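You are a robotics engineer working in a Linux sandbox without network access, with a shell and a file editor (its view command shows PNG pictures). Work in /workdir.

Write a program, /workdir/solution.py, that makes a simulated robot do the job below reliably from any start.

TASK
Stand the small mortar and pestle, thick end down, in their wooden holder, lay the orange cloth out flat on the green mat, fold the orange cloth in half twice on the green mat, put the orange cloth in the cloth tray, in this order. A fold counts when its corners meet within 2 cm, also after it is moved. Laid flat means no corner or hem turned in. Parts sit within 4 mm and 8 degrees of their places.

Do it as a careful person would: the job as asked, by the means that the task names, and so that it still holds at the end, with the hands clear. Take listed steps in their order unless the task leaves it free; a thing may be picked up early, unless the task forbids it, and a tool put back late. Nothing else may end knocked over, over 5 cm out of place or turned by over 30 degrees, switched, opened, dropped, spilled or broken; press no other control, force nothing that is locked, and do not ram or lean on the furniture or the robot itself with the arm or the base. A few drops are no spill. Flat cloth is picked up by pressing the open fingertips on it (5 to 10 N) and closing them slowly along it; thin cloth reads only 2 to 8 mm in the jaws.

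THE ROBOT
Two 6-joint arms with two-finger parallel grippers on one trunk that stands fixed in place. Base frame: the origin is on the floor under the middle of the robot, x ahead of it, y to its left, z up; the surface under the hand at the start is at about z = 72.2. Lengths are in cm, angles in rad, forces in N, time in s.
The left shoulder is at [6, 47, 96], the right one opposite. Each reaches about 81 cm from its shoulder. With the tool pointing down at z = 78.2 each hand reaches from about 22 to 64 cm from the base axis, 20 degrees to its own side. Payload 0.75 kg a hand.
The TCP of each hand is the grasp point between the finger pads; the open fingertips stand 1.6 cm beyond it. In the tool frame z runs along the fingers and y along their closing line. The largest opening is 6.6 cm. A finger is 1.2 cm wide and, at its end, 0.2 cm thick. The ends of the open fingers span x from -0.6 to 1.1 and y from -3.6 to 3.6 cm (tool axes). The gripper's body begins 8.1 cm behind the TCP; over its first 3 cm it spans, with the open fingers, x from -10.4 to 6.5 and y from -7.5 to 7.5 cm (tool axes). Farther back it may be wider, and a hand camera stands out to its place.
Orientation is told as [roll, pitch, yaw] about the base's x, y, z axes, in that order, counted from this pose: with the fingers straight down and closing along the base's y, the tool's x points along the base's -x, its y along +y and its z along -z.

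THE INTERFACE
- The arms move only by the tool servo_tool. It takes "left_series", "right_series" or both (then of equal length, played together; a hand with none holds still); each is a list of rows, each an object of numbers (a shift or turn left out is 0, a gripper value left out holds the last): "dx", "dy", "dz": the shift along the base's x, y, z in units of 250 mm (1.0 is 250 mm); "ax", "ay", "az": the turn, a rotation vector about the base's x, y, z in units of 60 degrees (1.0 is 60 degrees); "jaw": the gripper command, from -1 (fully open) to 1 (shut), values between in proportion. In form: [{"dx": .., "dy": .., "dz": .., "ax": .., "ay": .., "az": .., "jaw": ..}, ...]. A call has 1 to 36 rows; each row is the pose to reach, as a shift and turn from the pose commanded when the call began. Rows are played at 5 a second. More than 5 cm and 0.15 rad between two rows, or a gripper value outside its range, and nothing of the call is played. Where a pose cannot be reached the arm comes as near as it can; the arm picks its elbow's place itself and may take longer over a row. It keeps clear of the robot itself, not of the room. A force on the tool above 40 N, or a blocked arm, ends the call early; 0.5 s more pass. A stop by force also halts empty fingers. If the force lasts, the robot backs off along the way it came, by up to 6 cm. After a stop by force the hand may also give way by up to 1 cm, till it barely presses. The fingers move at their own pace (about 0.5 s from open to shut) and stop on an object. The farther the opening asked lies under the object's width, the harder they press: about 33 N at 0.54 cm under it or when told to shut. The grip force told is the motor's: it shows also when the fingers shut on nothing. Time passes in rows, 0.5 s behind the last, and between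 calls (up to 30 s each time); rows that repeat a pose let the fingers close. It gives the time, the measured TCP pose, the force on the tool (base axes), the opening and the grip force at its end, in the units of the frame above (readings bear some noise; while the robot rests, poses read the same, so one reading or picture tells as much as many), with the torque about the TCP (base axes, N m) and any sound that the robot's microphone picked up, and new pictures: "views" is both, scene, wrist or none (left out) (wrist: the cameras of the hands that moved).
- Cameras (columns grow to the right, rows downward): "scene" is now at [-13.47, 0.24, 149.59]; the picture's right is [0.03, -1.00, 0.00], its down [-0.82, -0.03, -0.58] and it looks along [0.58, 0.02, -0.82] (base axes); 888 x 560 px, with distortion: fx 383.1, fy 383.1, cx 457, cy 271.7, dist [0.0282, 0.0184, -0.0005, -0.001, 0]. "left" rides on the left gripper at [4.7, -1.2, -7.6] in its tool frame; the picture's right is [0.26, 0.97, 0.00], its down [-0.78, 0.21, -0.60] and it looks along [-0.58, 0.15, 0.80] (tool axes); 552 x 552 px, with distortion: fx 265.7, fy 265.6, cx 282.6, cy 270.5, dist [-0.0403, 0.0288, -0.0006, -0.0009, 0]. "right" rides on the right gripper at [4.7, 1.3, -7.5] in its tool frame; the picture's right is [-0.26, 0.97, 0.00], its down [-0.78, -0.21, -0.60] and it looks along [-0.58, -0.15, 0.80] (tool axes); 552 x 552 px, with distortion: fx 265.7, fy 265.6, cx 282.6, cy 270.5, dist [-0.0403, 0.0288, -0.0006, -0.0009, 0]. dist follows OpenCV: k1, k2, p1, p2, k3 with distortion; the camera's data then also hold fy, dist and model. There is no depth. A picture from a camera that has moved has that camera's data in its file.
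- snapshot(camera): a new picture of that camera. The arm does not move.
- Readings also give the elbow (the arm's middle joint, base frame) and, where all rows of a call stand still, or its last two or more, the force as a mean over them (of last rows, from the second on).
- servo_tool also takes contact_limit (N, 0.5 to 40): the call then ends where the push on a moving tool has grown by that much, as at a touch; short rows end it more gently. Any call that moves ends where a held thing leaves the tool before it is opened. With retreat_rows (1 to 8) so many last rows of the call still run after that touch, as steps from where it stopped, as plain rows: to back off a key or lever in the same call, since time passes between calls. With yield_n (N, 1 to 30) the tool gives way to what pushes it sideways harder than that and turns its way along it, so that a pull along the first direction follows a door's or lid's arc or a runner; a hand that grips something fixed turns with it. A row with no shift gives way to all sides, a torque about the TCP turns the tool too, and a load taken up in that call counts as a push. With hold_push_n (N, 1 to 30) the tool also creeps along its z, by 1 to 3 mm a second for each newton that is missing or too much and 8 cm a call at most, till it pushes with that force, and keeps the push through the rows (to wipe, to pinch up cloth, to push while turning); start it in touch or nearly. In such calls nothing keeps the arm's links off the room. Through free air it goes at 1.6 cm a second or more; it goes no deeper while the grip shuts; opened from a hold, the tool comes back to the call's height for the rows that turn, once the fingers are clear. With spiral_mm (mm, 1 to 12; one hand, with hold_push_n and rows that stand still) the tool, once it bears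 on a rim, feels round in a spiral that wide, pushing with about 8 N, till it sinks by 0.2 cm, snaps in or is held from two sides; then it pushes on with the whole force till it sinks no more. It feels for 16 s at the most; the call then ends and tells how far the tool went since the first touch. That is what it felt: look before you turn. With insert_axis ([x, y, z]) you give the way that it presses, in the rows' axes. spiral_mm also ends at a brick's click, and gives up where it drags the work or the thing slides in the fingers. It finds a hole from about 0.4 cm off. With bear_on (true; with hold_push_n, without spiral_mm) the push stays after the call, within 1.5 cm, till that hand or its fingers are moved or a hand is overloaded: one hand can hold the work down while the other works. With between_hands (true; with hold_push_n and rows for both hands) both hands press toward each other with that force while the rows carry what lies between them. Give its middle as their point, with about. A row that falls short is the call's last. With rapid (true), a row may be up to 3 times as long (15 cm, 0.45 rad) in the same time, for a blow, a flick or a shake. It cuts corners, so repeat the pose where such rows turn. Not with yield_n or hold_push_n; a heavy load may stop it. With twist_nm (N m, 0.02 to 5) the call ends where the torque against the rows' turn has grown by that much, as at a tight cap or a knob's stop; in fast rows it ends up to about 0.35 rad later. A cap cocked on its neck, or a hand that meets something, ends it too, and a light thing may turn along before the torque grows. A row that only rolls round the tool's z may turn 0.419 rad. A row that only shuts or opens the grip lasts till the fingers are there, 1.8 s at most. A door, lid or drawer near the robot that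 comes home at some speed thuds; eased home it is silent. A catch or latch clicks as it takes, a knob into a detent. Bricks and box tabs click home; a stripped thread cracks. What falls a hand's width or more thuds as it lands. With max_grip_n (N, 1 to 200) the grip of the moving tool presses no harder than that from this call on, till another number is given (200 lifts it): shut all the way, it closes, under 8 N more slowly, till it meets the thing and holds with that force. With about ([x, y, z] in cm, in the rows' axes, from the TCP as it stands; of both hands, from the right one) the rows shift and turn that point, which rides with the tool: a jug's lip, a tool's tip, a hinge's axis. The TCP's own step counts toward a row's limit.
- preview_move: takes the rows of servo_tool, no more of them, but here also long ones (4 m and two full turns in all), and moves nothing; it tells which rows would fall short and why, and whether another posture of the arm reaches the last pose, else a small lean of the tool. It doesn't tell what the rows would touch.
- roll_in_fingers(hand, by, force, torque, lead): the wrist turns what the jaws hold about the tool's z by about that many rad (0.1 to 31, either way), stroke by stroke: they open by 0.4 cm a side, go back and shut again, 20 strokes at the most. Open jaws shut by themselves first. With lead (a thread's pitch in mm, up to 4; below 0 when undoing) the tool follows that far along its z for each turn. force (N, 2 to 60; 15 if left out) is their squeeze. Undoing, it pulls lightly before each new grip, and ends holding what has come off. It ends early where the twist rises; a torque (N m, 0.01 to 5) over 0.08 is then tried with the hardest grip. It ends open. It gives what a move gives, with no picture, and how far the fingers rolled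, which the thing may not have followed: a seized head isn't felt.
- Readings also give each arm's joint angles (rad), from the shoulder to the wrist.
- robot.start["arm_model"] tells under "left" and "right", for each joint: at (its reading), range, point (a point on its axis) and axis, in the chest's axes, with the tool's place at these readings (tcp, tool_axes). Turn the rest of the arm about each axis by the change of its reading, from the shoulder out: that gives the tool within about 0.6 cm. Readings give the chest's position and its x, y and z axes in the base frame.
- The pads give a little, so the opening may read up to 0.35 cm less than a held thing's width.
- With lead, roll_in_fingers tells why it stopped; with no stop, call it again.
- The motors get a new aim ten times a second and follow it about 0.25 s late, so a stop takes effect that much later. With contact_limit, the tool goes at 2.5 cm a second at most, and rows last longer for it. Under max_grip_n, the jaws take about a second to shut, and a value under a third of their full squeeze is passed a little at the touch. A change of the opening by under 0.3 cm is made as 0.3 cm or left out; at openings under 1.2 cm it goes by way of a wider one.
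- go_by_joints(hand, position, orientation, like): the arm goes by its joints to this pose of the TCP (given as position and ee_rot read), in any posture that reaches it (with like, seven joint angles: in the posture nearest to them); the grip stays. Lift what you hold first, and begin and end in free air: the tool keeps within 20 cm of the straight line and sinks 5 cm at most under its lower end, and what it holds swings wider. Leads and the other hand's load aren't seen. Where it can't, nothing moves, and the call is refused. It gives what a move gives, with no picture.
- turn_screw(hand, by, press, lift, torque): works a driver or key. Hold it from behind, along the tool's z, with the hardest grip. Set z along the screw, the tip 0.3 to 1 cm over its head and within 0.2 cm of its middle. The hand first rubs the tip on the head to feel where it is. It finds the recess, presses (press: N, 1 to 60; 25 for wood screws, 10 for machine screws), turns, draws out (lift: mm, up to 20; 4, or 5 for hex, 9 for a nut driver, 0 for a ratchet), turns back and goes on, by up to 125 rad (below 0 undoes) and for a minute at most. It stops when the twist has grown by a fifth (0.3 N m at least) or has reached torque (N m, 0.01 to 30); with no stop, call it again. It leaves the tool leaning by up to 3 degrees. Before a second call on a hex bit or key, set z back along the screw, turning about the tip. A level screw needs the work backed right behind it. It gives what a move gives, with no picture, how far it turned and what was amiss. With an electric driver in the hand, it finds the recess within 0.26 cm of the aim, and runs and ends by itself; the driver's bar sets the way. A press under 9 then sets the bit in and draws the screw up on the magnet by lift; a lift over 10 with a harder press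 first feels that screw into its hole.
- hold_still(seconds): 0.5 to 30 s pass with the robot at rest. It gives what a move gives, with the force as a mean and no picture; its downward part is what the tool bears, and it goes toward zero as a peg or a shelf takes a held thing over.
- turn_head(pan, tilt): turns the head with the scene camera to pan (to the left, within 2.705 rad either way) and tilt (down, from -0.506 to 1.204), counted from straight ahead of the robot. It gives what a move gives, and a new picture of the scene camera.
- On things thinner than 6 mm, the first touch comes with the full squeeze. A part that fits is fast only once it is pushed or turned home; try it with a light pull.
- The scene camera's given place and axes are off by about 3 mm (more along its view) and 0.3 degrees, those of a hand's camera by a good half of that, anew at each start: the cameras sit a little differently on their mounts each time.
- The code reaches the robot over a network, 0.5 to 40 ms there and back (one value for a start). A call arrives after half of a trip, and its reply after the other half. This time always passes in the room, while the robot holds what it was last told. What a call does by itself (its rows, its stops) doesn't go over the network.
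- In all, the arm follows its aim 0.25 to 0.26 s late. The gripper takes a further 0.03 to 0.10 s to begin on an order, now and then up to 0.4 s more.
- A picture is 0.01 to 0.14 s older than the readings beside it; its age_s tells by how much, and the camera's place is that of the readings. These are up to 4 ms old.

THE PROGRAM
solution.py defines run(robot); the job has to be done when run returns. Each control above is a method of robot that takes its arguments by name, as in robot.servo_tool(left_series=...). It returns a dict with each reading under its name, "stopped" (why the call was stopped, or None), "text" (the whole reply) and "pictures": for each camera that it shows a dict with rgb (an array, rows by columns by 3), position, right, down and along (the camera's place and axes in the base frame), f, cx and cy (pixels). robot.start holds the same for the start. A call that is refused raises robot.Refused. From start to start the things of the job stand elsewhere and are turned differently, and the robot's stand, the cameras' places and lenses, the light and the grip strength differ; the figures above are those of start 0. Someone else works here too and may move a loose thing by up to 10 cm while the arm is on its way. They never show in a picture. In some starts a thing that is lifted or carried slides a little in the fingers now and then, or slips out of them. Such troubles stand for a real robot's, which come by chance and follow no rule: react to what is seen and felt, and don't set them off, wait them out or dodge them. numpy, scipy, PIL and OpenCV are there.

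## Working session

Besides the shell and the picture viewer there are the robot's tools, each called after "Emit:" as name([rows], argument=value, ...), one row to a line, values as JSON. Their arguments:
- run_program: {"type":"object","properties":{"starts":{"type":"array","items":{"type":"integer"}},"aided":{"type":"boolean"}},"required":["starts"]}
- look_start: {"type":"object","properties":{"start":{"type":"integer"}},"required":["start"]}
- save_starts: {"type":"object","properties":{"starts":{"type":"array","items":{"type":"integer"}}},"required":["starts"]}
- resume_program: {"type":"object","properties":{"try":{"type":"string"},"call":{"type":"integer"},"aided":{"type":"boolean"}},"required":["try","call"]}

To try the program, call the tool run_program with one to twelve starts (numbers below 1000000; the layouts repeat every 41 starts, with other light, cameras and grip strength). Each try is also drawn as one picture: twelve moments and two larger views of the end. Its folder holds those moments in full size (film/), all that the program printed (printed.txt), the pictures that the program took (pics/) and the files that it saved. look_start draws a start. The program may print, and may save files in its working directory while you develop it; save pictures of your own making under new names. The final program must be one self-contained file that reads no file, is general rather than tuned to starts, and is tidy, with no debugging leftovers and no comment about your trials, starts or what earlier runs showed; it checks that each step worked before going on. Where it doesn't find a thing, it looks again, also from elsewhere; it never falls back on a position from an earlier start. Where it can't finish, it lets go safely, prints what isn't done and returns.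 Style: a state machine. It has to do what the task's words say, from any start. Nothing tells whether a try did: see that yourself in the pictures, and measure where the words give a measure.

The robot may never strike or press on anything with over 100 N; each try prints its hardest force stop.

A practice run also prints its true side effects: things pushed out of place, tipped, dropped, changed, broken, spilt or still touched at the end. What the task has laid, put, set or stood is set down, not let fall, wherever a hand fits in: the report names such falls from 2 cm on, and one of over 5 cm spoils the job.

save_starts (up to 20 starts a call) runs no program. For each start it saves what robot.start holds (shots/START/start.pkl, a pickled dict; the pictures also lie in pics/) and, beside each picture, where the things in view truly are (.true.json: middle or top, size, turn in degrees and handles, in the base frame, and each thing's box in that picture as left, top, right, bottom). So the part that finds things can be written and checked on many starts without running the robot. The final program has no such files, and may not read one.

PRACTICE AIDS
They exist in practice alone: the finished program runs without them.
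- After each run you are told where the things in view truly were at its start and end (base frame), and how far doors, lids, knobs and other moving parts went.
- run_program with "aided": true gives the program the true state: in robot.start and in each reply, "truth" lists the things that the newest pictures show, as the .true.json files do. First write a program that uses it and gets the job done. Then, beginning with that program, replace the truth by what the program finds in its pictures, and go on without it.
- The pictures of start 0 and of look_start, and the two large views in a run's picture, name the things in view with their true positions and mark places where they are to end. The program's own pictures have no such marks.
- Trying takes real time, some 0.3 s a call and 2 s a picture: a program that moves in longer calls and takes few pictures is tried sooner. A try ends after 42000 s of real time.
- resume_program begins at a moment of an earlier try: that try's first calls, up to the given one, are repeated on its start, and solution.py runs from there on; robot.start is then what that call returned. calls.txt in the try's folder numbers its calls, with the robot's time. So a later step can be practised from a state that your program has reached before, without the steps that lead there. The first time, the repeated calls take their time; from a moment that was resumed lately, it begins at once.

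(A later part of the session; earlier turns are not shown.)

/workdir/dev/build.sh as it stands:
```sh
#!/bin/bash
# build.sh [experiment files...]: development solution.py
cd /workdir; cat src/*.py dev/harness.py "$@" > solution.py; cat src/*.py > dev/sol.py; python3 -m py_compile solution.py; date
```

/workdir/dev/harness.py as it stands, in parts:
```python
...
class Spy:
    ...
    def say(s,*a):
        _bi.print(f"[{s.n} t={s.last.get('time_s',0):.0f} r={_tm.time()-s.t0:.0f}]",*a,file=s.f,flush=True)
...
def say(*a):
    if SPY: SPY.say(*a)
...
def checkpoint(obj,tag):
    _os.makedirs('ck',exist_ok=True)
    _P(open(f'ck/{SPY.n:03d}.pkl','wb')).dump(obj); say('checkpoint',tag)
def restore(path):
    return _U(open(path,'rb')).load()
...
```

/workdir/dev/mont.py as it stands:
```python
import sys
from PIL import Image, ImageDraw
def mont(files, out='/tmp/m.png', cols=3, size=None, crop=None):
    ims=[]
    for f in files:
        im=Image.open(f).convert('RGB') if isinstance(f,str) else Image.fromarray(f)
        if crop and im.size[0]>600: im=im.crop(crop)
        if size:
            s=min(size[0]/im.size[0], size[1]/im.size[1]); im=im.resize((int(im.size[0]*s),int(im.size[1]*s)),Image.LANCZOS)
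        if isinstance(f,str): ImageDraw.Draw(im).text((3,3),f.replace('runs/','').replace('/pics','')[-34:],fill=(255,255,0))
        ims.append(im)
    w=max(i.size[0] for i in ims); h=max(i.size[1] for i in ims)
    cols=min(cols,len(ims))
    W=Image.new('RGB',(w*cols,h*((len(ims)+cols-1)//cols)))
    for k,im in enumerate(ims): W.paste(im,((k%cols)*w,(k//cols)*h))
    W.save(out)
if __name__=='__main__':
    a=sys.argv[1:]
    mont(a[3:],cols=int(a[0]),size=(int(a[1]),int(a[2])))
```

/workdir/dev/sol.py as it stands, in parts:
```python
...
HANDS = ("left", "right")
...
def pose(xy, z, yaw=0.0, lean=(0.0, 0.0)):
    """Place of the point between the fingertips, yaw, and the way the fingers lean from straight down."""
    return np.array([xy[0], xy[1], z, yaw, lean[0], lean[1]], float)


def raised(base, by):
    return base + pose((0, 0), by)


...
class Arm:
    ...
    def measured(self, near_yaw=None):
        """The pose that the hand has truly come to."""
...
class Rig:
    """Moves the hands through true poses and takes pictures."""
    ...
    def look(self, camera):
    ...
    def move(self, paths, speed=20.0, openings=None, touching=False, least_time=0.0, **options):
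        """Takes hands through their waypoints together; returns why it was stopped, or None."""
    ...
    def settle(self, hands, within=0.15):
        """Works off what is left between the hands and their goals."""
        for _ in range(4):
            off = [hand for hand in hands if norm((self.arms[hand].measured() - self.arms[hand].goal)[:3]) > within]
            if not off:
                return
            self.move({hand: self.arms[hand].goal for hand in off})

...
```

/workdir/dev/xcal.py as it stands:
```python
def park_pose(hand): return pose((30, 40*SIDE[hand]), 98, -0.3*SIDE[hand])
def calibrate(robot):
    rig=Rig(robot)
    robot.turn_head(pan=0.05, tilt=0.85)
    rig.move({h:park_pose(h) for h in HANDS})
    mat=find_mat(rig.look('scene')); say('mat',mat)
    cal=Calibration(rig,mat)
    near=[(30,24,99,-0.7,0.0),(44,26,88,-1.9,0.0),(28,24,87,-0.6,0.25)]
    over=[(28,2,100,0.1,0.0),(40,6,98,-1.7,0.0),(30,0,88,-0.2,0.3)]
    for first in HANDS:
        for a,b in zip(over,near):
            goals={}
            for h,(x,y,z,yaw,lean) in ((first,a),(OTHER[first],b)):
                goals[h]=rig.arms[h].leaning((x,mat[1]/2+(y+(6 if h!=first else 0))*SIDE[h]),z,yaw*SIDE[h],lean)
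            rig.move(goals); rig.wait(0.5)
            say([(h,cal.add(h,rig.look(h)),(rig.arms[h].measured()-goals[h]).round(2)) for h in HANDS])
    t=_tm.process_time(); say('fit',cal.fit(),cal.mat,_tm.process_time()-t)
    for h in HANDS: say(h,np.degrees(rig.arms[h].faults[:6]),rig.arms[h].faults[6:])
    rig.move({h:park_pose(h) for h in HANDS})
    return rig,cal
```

```bash
cd /workdir; cat > dev/lg <<'EOF'
#!/bin/bash
# lg RUN [pattern]
for d in /workdir/runs/$1; do echo "== $(basename $d)"; grep -E "${2:-.}" $d/log.txt | sed -E 's/np.float64//g; s/array//g; s/ +/ /g; s/[()]//g' | cut -c1-${3:-220}; done
EOF
chmod +x dev/lg; dev/lg 006_start4 | tail -22; dev/lg '006_*' 'hang|diag |laid|Error|Trouble'; ls runs/006_start4/v | tail -11 | tr '\n' ' '
```

```text
[27 t=31 r=35] left [ 0.86 -0.01 -0.6 -1.32 -0.26 -0.11] [-0.03 -0.03 -0.05 -0. 0.01 -0.02 -0.01 0.03 -0.11 -0.16 -0. 0. -0. ]
[27 t=31 r=35] right [ 0.64 0.11 -0.22 -2.87 1.34 0. ] [-0.02 0.01 0.03 0. 0. -0.01 0.05 0.09 0.07 -0.02 -0. -0. -0. ]
[28 t=35 r=37] checkpoint cal
[31 t=40 r=53] w 0.41
[35 t=47 r=89] hang 24.400000000000006 [[42.8, -12.6, 91.6], [37.5, -18.2, 101.9], [36.7, -16.5, 114.8], [38.3, -15.7, 96.3]]
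[39 t=55 r=128] tip [ 37.52 -10.57] [0.08 1. ] [[37.6, -10.4, 72.3], [39.7, -5.0, 74.3], [36.2, 8.1, 79.4], [33.7, 1.3, 72.3]]
[42 t=59 r=146] down ['right', [ 0. , 0.04, -0.05], 6.9]
[43 t=60 r=154] pushed ['right', [ 0.02, 0.07, -0.06], 11.6]
[44 t=62 r=162] STOPPED stopped in row 2 right hand: the held thing left the tool; the commanded pose is now the measured one
[44 t=62 r=162] shut ['right', [-0.24, 0.37, -0.05], 0.4, 2.19]
[45 t=63 r=171] up ['right', [-0.09, 0.08, 3.22], 0.31]
[52 t=73 r=216] hang 32.900000000000006 [[36.3, 4.5, 115.1], [42.3, 4.3, 91.5], [45.1, 12.5, 83.1], [41.8, 6.4, 91.6]]
[56 t=80 r=243] tip [40.82 10.78] [-0.16 -0.99] [[35.9, -17.7, 91.5], [43.6, -7.2, 72.3], [45.4, 9.1, 74.2], [40.2, -6.2, 72.5]]
[59 t=84 r=258] down ['left', [ 0.11, -0.14, 0.15], 9.0]
[60 t=86 r=264] pushed ['left', [ 0.13, -0.16, 0.15], 9.7]
[61 t=88 r=274] shut ['left', [-0.08, -0.34, 0.15], 10.4, 0.32]
[62 t=89 r=283] up ['left', [-0.38, 0.29, 2.26], 0.32]
[64 t=92 r=300] checkpoint diag
[67 t=94 r=318] diag [[30.2, -24.5, 100.8], [32.1, -0.4, 84.1], [31.9, 14.0, 99.1], [30.6, 0.7, 85.1]] [0.32, 0.24]
[71 t=105 r=367] laid [[55.0, -22.9, 73.5], [41.1, -0.6, 72.3], [55.2, 16.4, 72.6], [38.2, 0.7, 72.3]]
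[73 t=108 r=370] checkpoint tri
[73 t=108 r=370] end
== 006_start0
[35 t=48 r=92] hang 27.599999999999994 [[39.2, -7.5, 88.4], [39.7, -12.2, 97.6], [35.1, -7.5, 112.0], [43.0, -6.4, 100.2]]
[52 t=74 r=240] hang 23.400000000000006 [[36.1, 13.7, 113.1], [38.0, 15.0, 116.2], [32.6, 20.4, 92.6], [46.5, 12.8, 101.0]]
[67 t=102 r=395] diag [[32.1, 22.8, 72.3], [33.7, 19.8, 77.6], [30.6, 22.1, 98.7], [24.8, 23.2, 87.1]] [0.34, 0.0]
[71 t=111 r=428] laid [[30.0, 21.8, 72.3], [37.4, 15.8, 72.8], [49.0, 21.8, 72.7], [35.7, 21.5, 75.8]]
== 006_start15
[35 t=49 r=88] hang 29.200000000000003 [[41.0, -5.4, 86.8], [42.4, -13.8, 95.6], [36.2, -13.0, 110.9], [45.2, -10.8, 101.2]]
[52 t=80 r=254] hang 28.0 [[37.0, 9.6, 118.0], [38.5, 12.2, 119.2], [44.7, 11.2, 89.3], [36.8, 6.4, 88.0]]
[67 t=106 r=367] diag [[27.1, 29.4, 72.1], [30.6, 23.6, 72.3], [33.6, 21.1, 91.2], [33.1, 20.0, 89.5]] [0.18, 0.0]
[71 t=116 r=400] laid [[29.8, 31.4, 72.1], [33.8, 21.9, 72.3], [42.2, 22.8, 73.2], [42.5, 21.9, 72.4]]
== 006_start16
[35 t=50 r=125] hang 23.200000000000003 [[36.6, -10.3, 92.8], [40.8, -16.2, 99.4], [34.2, -15.7, 114.0], [43.4, -9.5, 102.2]]
== 006_start4
[35 t=47 r=89] hang 24.400000000000006 [[42.8, -12.6, 91.6], [37.5, -18.2, 101.9], [36.7, -16.5, 114.8], [38.3, -15.7, 96.3]]
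[52 t=73 r=216] hang 32.900000000000006 [[36.3, 4.5, 115.1], [42.3, 4.3, 91.5], [45.1, 12.5, 83.1], [41.8, 6.4, 91.6]]
[67 t=94 r=318] diag [[30.2, -24.5, 100.8], [32.1, -0.4, 84.1], [31.9, 14.0, 99.1], [30.6, 0.7, 85.1]] [0.32, 0.24]
[71 t=105 r=367] laid [[55.0, -22.9, 73.5], [41.1, -0.6, 72.3], [55.2, 16.4, 72.6], [38.2, 0.7, 72.3]]
== 006_start6
[35 t=49 r=95] hang 29.400000000000006 [[40.0, -1.6, 86.6], [41.2, -11.7, 97.1], [35.7, -3.9, 115.3], [45.0, -5.5, 99.3]]
[52 t=82 r=241] hang 34.900000000000006 [[36.6, 12.7, 115.9], [37.6, 12.9, 95.1], [35.3, 18.5, 81.1], [40.4, 9.8, 93.3]]
[67 t=101 r=319] diag [[29.5, -16.7, 100.7], [30.7, 3.2, 84.2], [29.8, 26.0, 100.7], [31.2, 5.3, 81.6]] [0.19, 0.41]
[71 t=111 r=349] laid [[50.6, -16.3, 73.5], [37.4, 2.5, 72.3], [51.3, 25.6, 72.3], [35.7, 5.1, 72.5]]
== 006_start7
[35 t=48 r=84] hang 34.2 [[38.5, -3.6, 81.8], [43.0, -9.9, 89.5], [42.7, -10.3, 110.8], [43.0, -5.7, 96.3]]
[52 t=80 r=237] hang 23.200000000000003 [[36.4, 11.5, 116.0], [38.3, 12.1, 118.2], [38.9, 8.0, 92.8], [42.8, 17.1, 108.6]]
[67 t=103 r=361] diag [[35.6, 13.7, 76.6], [30.0, 16.2, 81.9], [33.7, 19.3, 98.2], [29.7, 17.3, 91.6]] [0.45, 0.0]
[71 t=112 r=403] laid [[30.2, 13.4, 72.7], [31.8, 14.7, 72.5], [52.9, 17.5, 72.3], [40.6, 16.6, 75.0]]
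037_scene.pkl 039_right.pkl 046_right.pkl 052_scene.pkl 054_scene.pkl 056_left.pkl 063_left.pkl 066_scene.pkl 067_left.pkl 071_scene.pkl 073_left.pkl 
```

```bash
cd /workdir; python3 dev/vw.py 6 310 $(for s in 4 6 0 15; do echo "006_start$s:039* 006_start$s:046* 006_start$s:052* 006_start$s:056* 006_start$s:066* 006_start$s:073*"; done); dev/lg '006_*' 'STOP|up|shut' 130
```

```text
== 006_start0
[44 t=63 r=183] STOPPED stopped in row 2 right hand: the held thing left the tool; the commanded pose is now the measured one
[44 t=63 r=183] shut ['right', [-0.18, 0.51, 0.1 ], 0.5, 2.21]
[45 t=64 r=192] up ['right', [-0.29, -0. , 3.05], 0.42]
[61 t=94 r=353] shut ['left', [ 0.37, -0.41, 0.07], 10.2, 0.67]
[62 t=96 r=362] up ['left', [-0.17, 0.12, 2.36], 0.64]
[65 t=102 r=393] STOPPED stopped in row 10 right hand: the held thing left the tool; the commanded pose is now the measured one
== 006_start15
[44 t=69 r=197] shut ['right', [0.11, 0.7 , 0.17], 9.8, 0.48]
[45 t=70 r=207] up ['right', [-0.75, -0.19, 1.51], 0.45]
[61 t=97 r=320] shut ['left', [ 0.32, -0.22, 0.05], 10.3, 0.21]
[62 t=99 r=327] up ['left', [-0.39, 0.65, 1.79], 0.21]
[65 t=106 r=364] STOPPED stopped in row 10 right hand: the held thing left the tool; the commanded pose is now the measured one
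== 006_start16
== 006_start4
[44 t=62 r=162] STOPPED stopped in row 2 right hand: the held thing left the tool; the commanded pose is now the measured one
[44 t=62 r=162] shut ['right', [-0.24, 0.37, -0.05], 0.4, 2.19]
[45 t=63 r=171] up ['right', [-0.09, 0.08, 3.22], 0.31]
[61 t=88 r=274] shut ['left', [-0.08, -0.34, 0.15], 10.4, 0.32]
[62 t=89 r=283] up ['left', [-0.38, 0.29, 2.26], 0.32]
== 006_start6
[44 t=70 r=191] shut ['right', [0.35, 0.33, 0.25], 9.5, 0.48]
[45 t=72 r=199] up ['right', [ 0.05, -0.13, 2.12], 0.46]
[61 t=95 r=290] shut ['left', [ 0.35, -0.12, -0.05], 11.4, 0.19]
[62 t=96 r=296] up ['left', [0.01, 0.16, 2.28], 0.19]
== 006_start7
[44 t=69 r=181] shut ['right', [0.02, 0.78, 0.19], 10.2, 0.37]
[45 t=70 r=189] up ['right', [-0.21, -0.22, 1.43], 0.37]
[61 t=96 r=307] shut ['left', [ 0.34, -0.65, 0.07], 10.5, 0.49]
[62 t=97 r=314] up ['left', [-0.19, 0.04, 1.84], 0.48]
[65 t=103 r=358] STOPPED stopped in row 10 right hand: the held thing left the tool; the commanded pose is now the measured one
```

View /tmp/m.png

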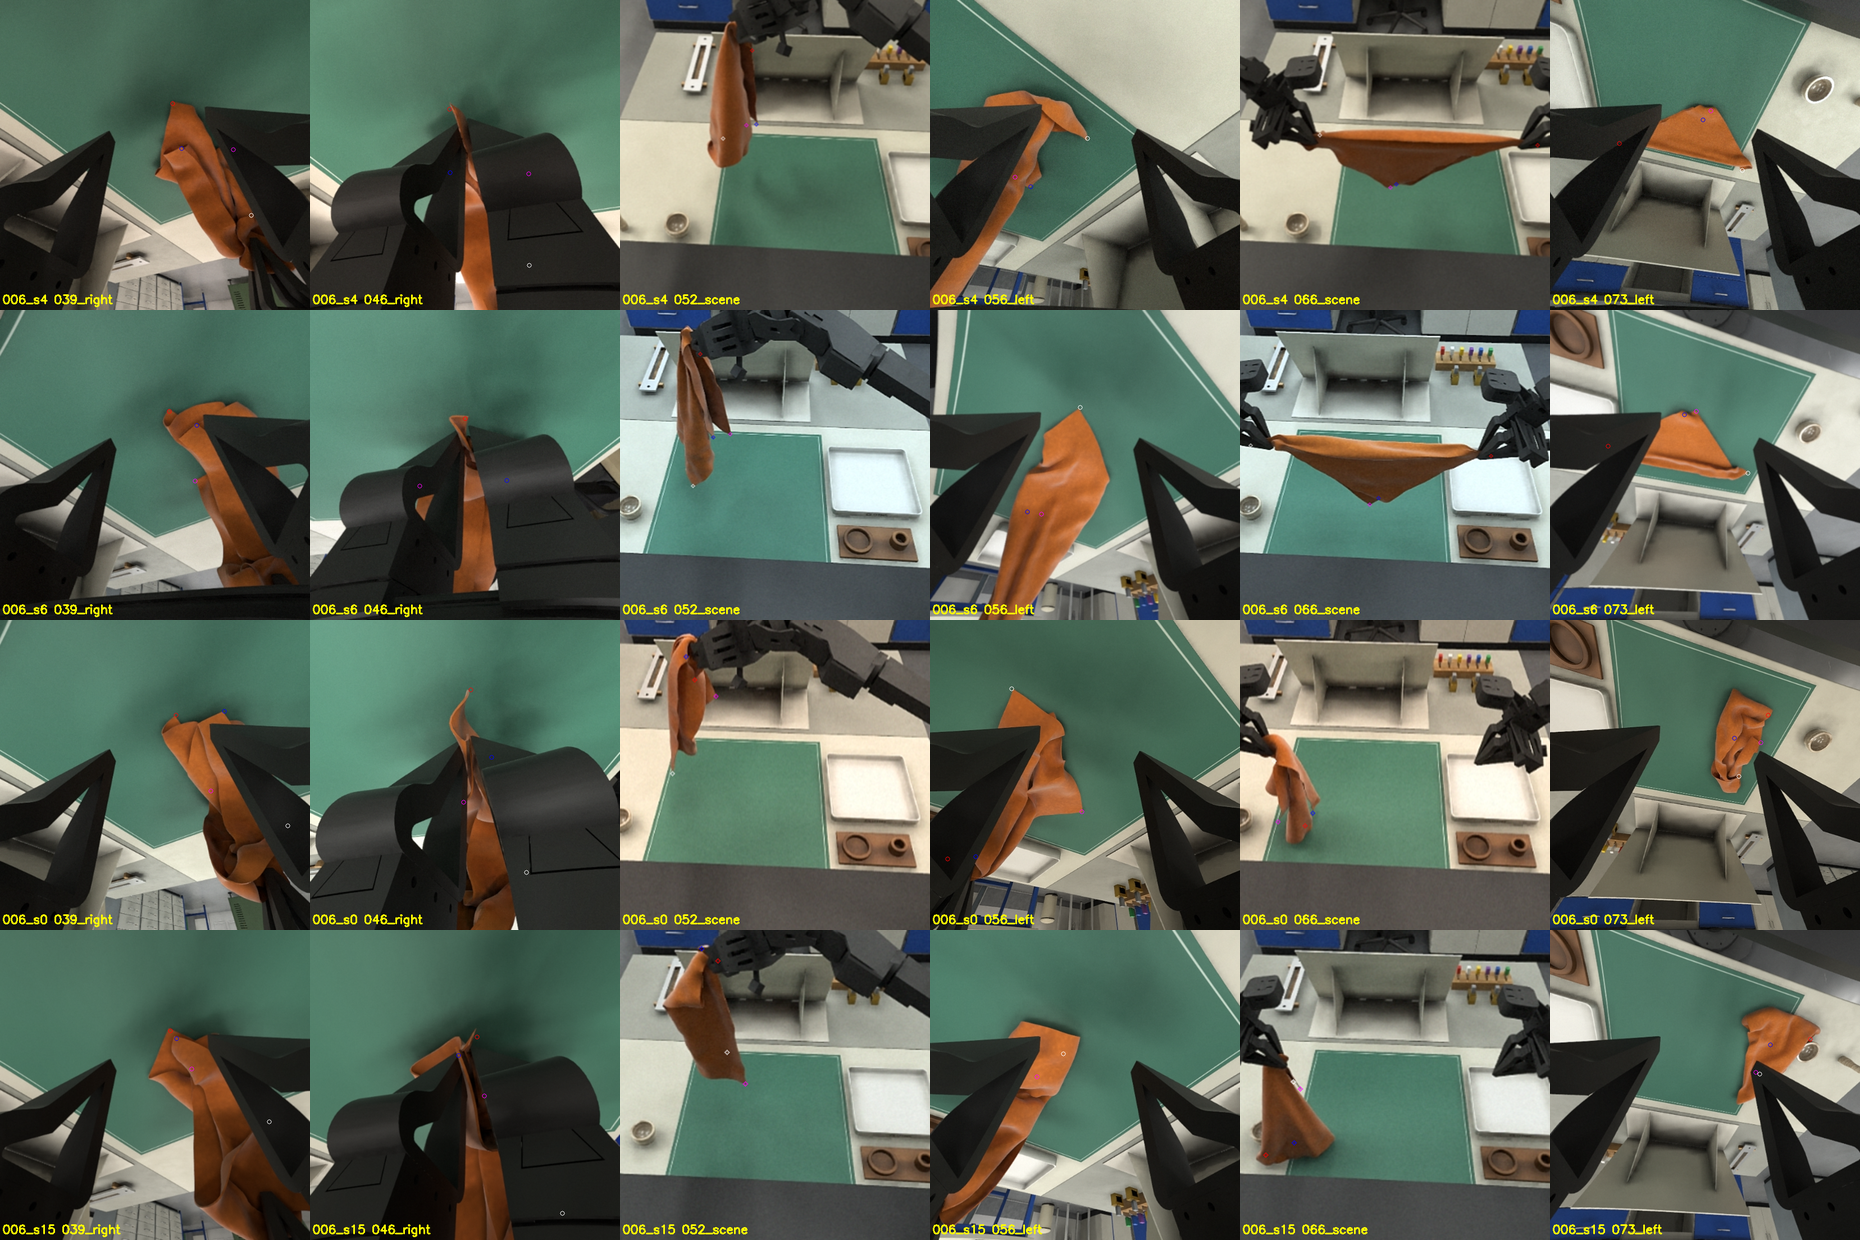

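```bash
cd /workdir
cat > dev/e6.py <<'EOF'
def main(robot):
    rig=Rig(robot)
    rig.move({h:park_pose(h) for h in HANDS})
    def probe(h,start,end):
        arm=rig.arms[h]; rig.move({h:[raised(start,8),start]}); rig.settle([h])
        d=(end-start)[:3]
        rows=[dict(zip(('dx','dy','dz'),(d*k/24/25).tolist())) for k in range(1,25)]
        rep=robot._r.preview_move(**{h+'_series':rows}); say(h,start,rep['text'][:420].replace('\n',' | '),list(rep.keys()))
    for yaw,lean,z in ((0,0,73),(-1.57,0,73),(-1.57,0.4,73),(-0.8,0,73),(0,0,75),(0,0,77)):
        s=pose((32,12),z,yaw,(lean,0)); probe('left',s,s-pose((12,0),0))
    rig.move({'left':[raised(rig.arms['left'].goal,10),pose((36,12),80,-3.0)]}); rig.look('left')
EOF
dev/build.sh dev/xcal.py dev/e6.py
```

```text
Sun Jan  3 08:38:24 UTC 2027
```

Emit:
run_program(starts=[3], aided=true)

```text
start 3: the program ran to its end; ended at 8 s after 6 calls; force stops 0; side effects: none; picture: runs/007_start3/film.png
truly, at the start (base frame, cm): small cream mortar middle [28.4, 29.6, 73.7], turned -89.0 degrees; small cream pestle middle [23.9, 39.4, 75.5], turned 176.0 degrees; orange cloth middle [39.2, 35.7, 73.8], its own corners [[44.5, 31.4, 72.1], [35.0, 28.9, 72.1], [39.9, 28.5, 78.1], [44.3, 47.7, 72.1]], 26% lying open; green mat top [36.5, 3.0, 72.2], turned -90.0 degrees; cloth tray top [40.0, -29.5, 72.4], turned -90.0 degrees; wooden mortar holder middle [23.0, -28.5, 73.7], turned -90.0 degrees; cloth tray middle [40.0, -29.5, 73.2], turned -90.0 degrees
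truly, at the end (base frame, cm): small cream mortar middle [28.4, 29.6, 73.7], turned -89.0 degrees; small cream pestle middle [23.9, 39.4, 75.5], turned 176.0 degrees; orange cloth middle [39.2, 35.7, 73.8], its own corners [[44.5, 31.4, 72.1], [35.0, 28.9, 72.1], [39.9, 28.5, 78.1], [44.3, 47.7, 72.1]], 26% lying open; green mat top [36.5, 3.0, 72.2], turned -90.0 degrees; cloth tray top [40.0, -29.5, 72.4], turned -90.0 degrees; wooden mortar holder middle [23.0, -28.5, 73.7], turned -90.0 degrees; cloth tray middle [40.0, -29.5, 73.2], turned -90.0 degrees; leaflet middle [71.1, 6.0, 85.3], turned 90.0 degrees
                    ~~~~~~~~^^^^^^^^^^^^^^^^^^^^^^^^^^^^^
  File "solution.py", line 288, in move
    stopped = self.play(tracks, **options)
  File "solution.py", line 309, in play
    reply = self.robot.servo_tool(**series, **options)
  File "solution.py", line 543, in call
    rep=getattr(s._r,name)(**kw); s.last={**s.last,'truth':None,**rep}
           ~~~~~~~~~~~~^^
Refused: row 15 steps farther than a row can; nothing moved
```

```bash
cd /workdir; dev/lg '007*' . 480; python3 dev/vw.py 1 552 '007_start3:*'
```

```text
== 007_start3
[4 t=8 r=6] left [32. 12. 73. 0. 0. 0.] left hand would fall short: row 19, 20, 21, 22, 23, 24 row 19: the arm would meet the robot's body; short by 0.3 cm and 0.0 rad; no clear posture reaches the last pose from here; it does with the tool turned by [-0.192, 0.192, -0.017] rad about the base axes ['stopped', 'text', 'left hand would fall short', 'truth', 'pictures']
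[5 t=8 r=6] Traceback most recent call last:
 File "solution.py", line 580, in run
 try: mainSPY
 ~~~~^^^^^
 File "solution.py", line 613, in main
 s=pose32,12,z,yaw,lean,0; probe'left',s,s-pose12,0,0
 ~~~~~^^^^^^^^^^^^^^^^^^^^^^^^^^^
 File "solution.py", line 608, in probe
 arm=rig.arms[h]; rig.move{h:[raisedstart,8,start]}; rig.settle[h]
 ~~~~~~~~^^^^^^^^^^^^^^^^^^^^^^^^^^^^^
 File "solution.py", line 288, in move
 stopped = self.playtracks, **options
 File "solution.py", line 309, in play
 reply = self.robot.servo_tool**series, **options
 File "solution.py", line 543, in call
 rep=getattrs._r,name**kw; s.last={**s.last,'truth':None,**rep}
 return self._answer
 ~~~~~~~~~~~~^^
 raise Refusedgot["refused"]
Refused: row 15 steps farther than a row can; nothing moved
[5 t=8 r=6] endTraceback (most recent call last):
  File "/workdir/dev/vw.py", line 25, in <module>
    mont([shown(v) for v in vs],cols=cols,size=(size,size))
    ~~~~^^^^^^^^^^^^^^^^^^^^^^^^^^^^^^^^^^^^^^^^^^^^^^^^^^^
  File "/workdir/dev/mont.py", line 12, in mont
    w=max(i.size[0] for i in ims); h=max(i.size[1] for i in ims)
ValueError: max() iterable argument is empty
```

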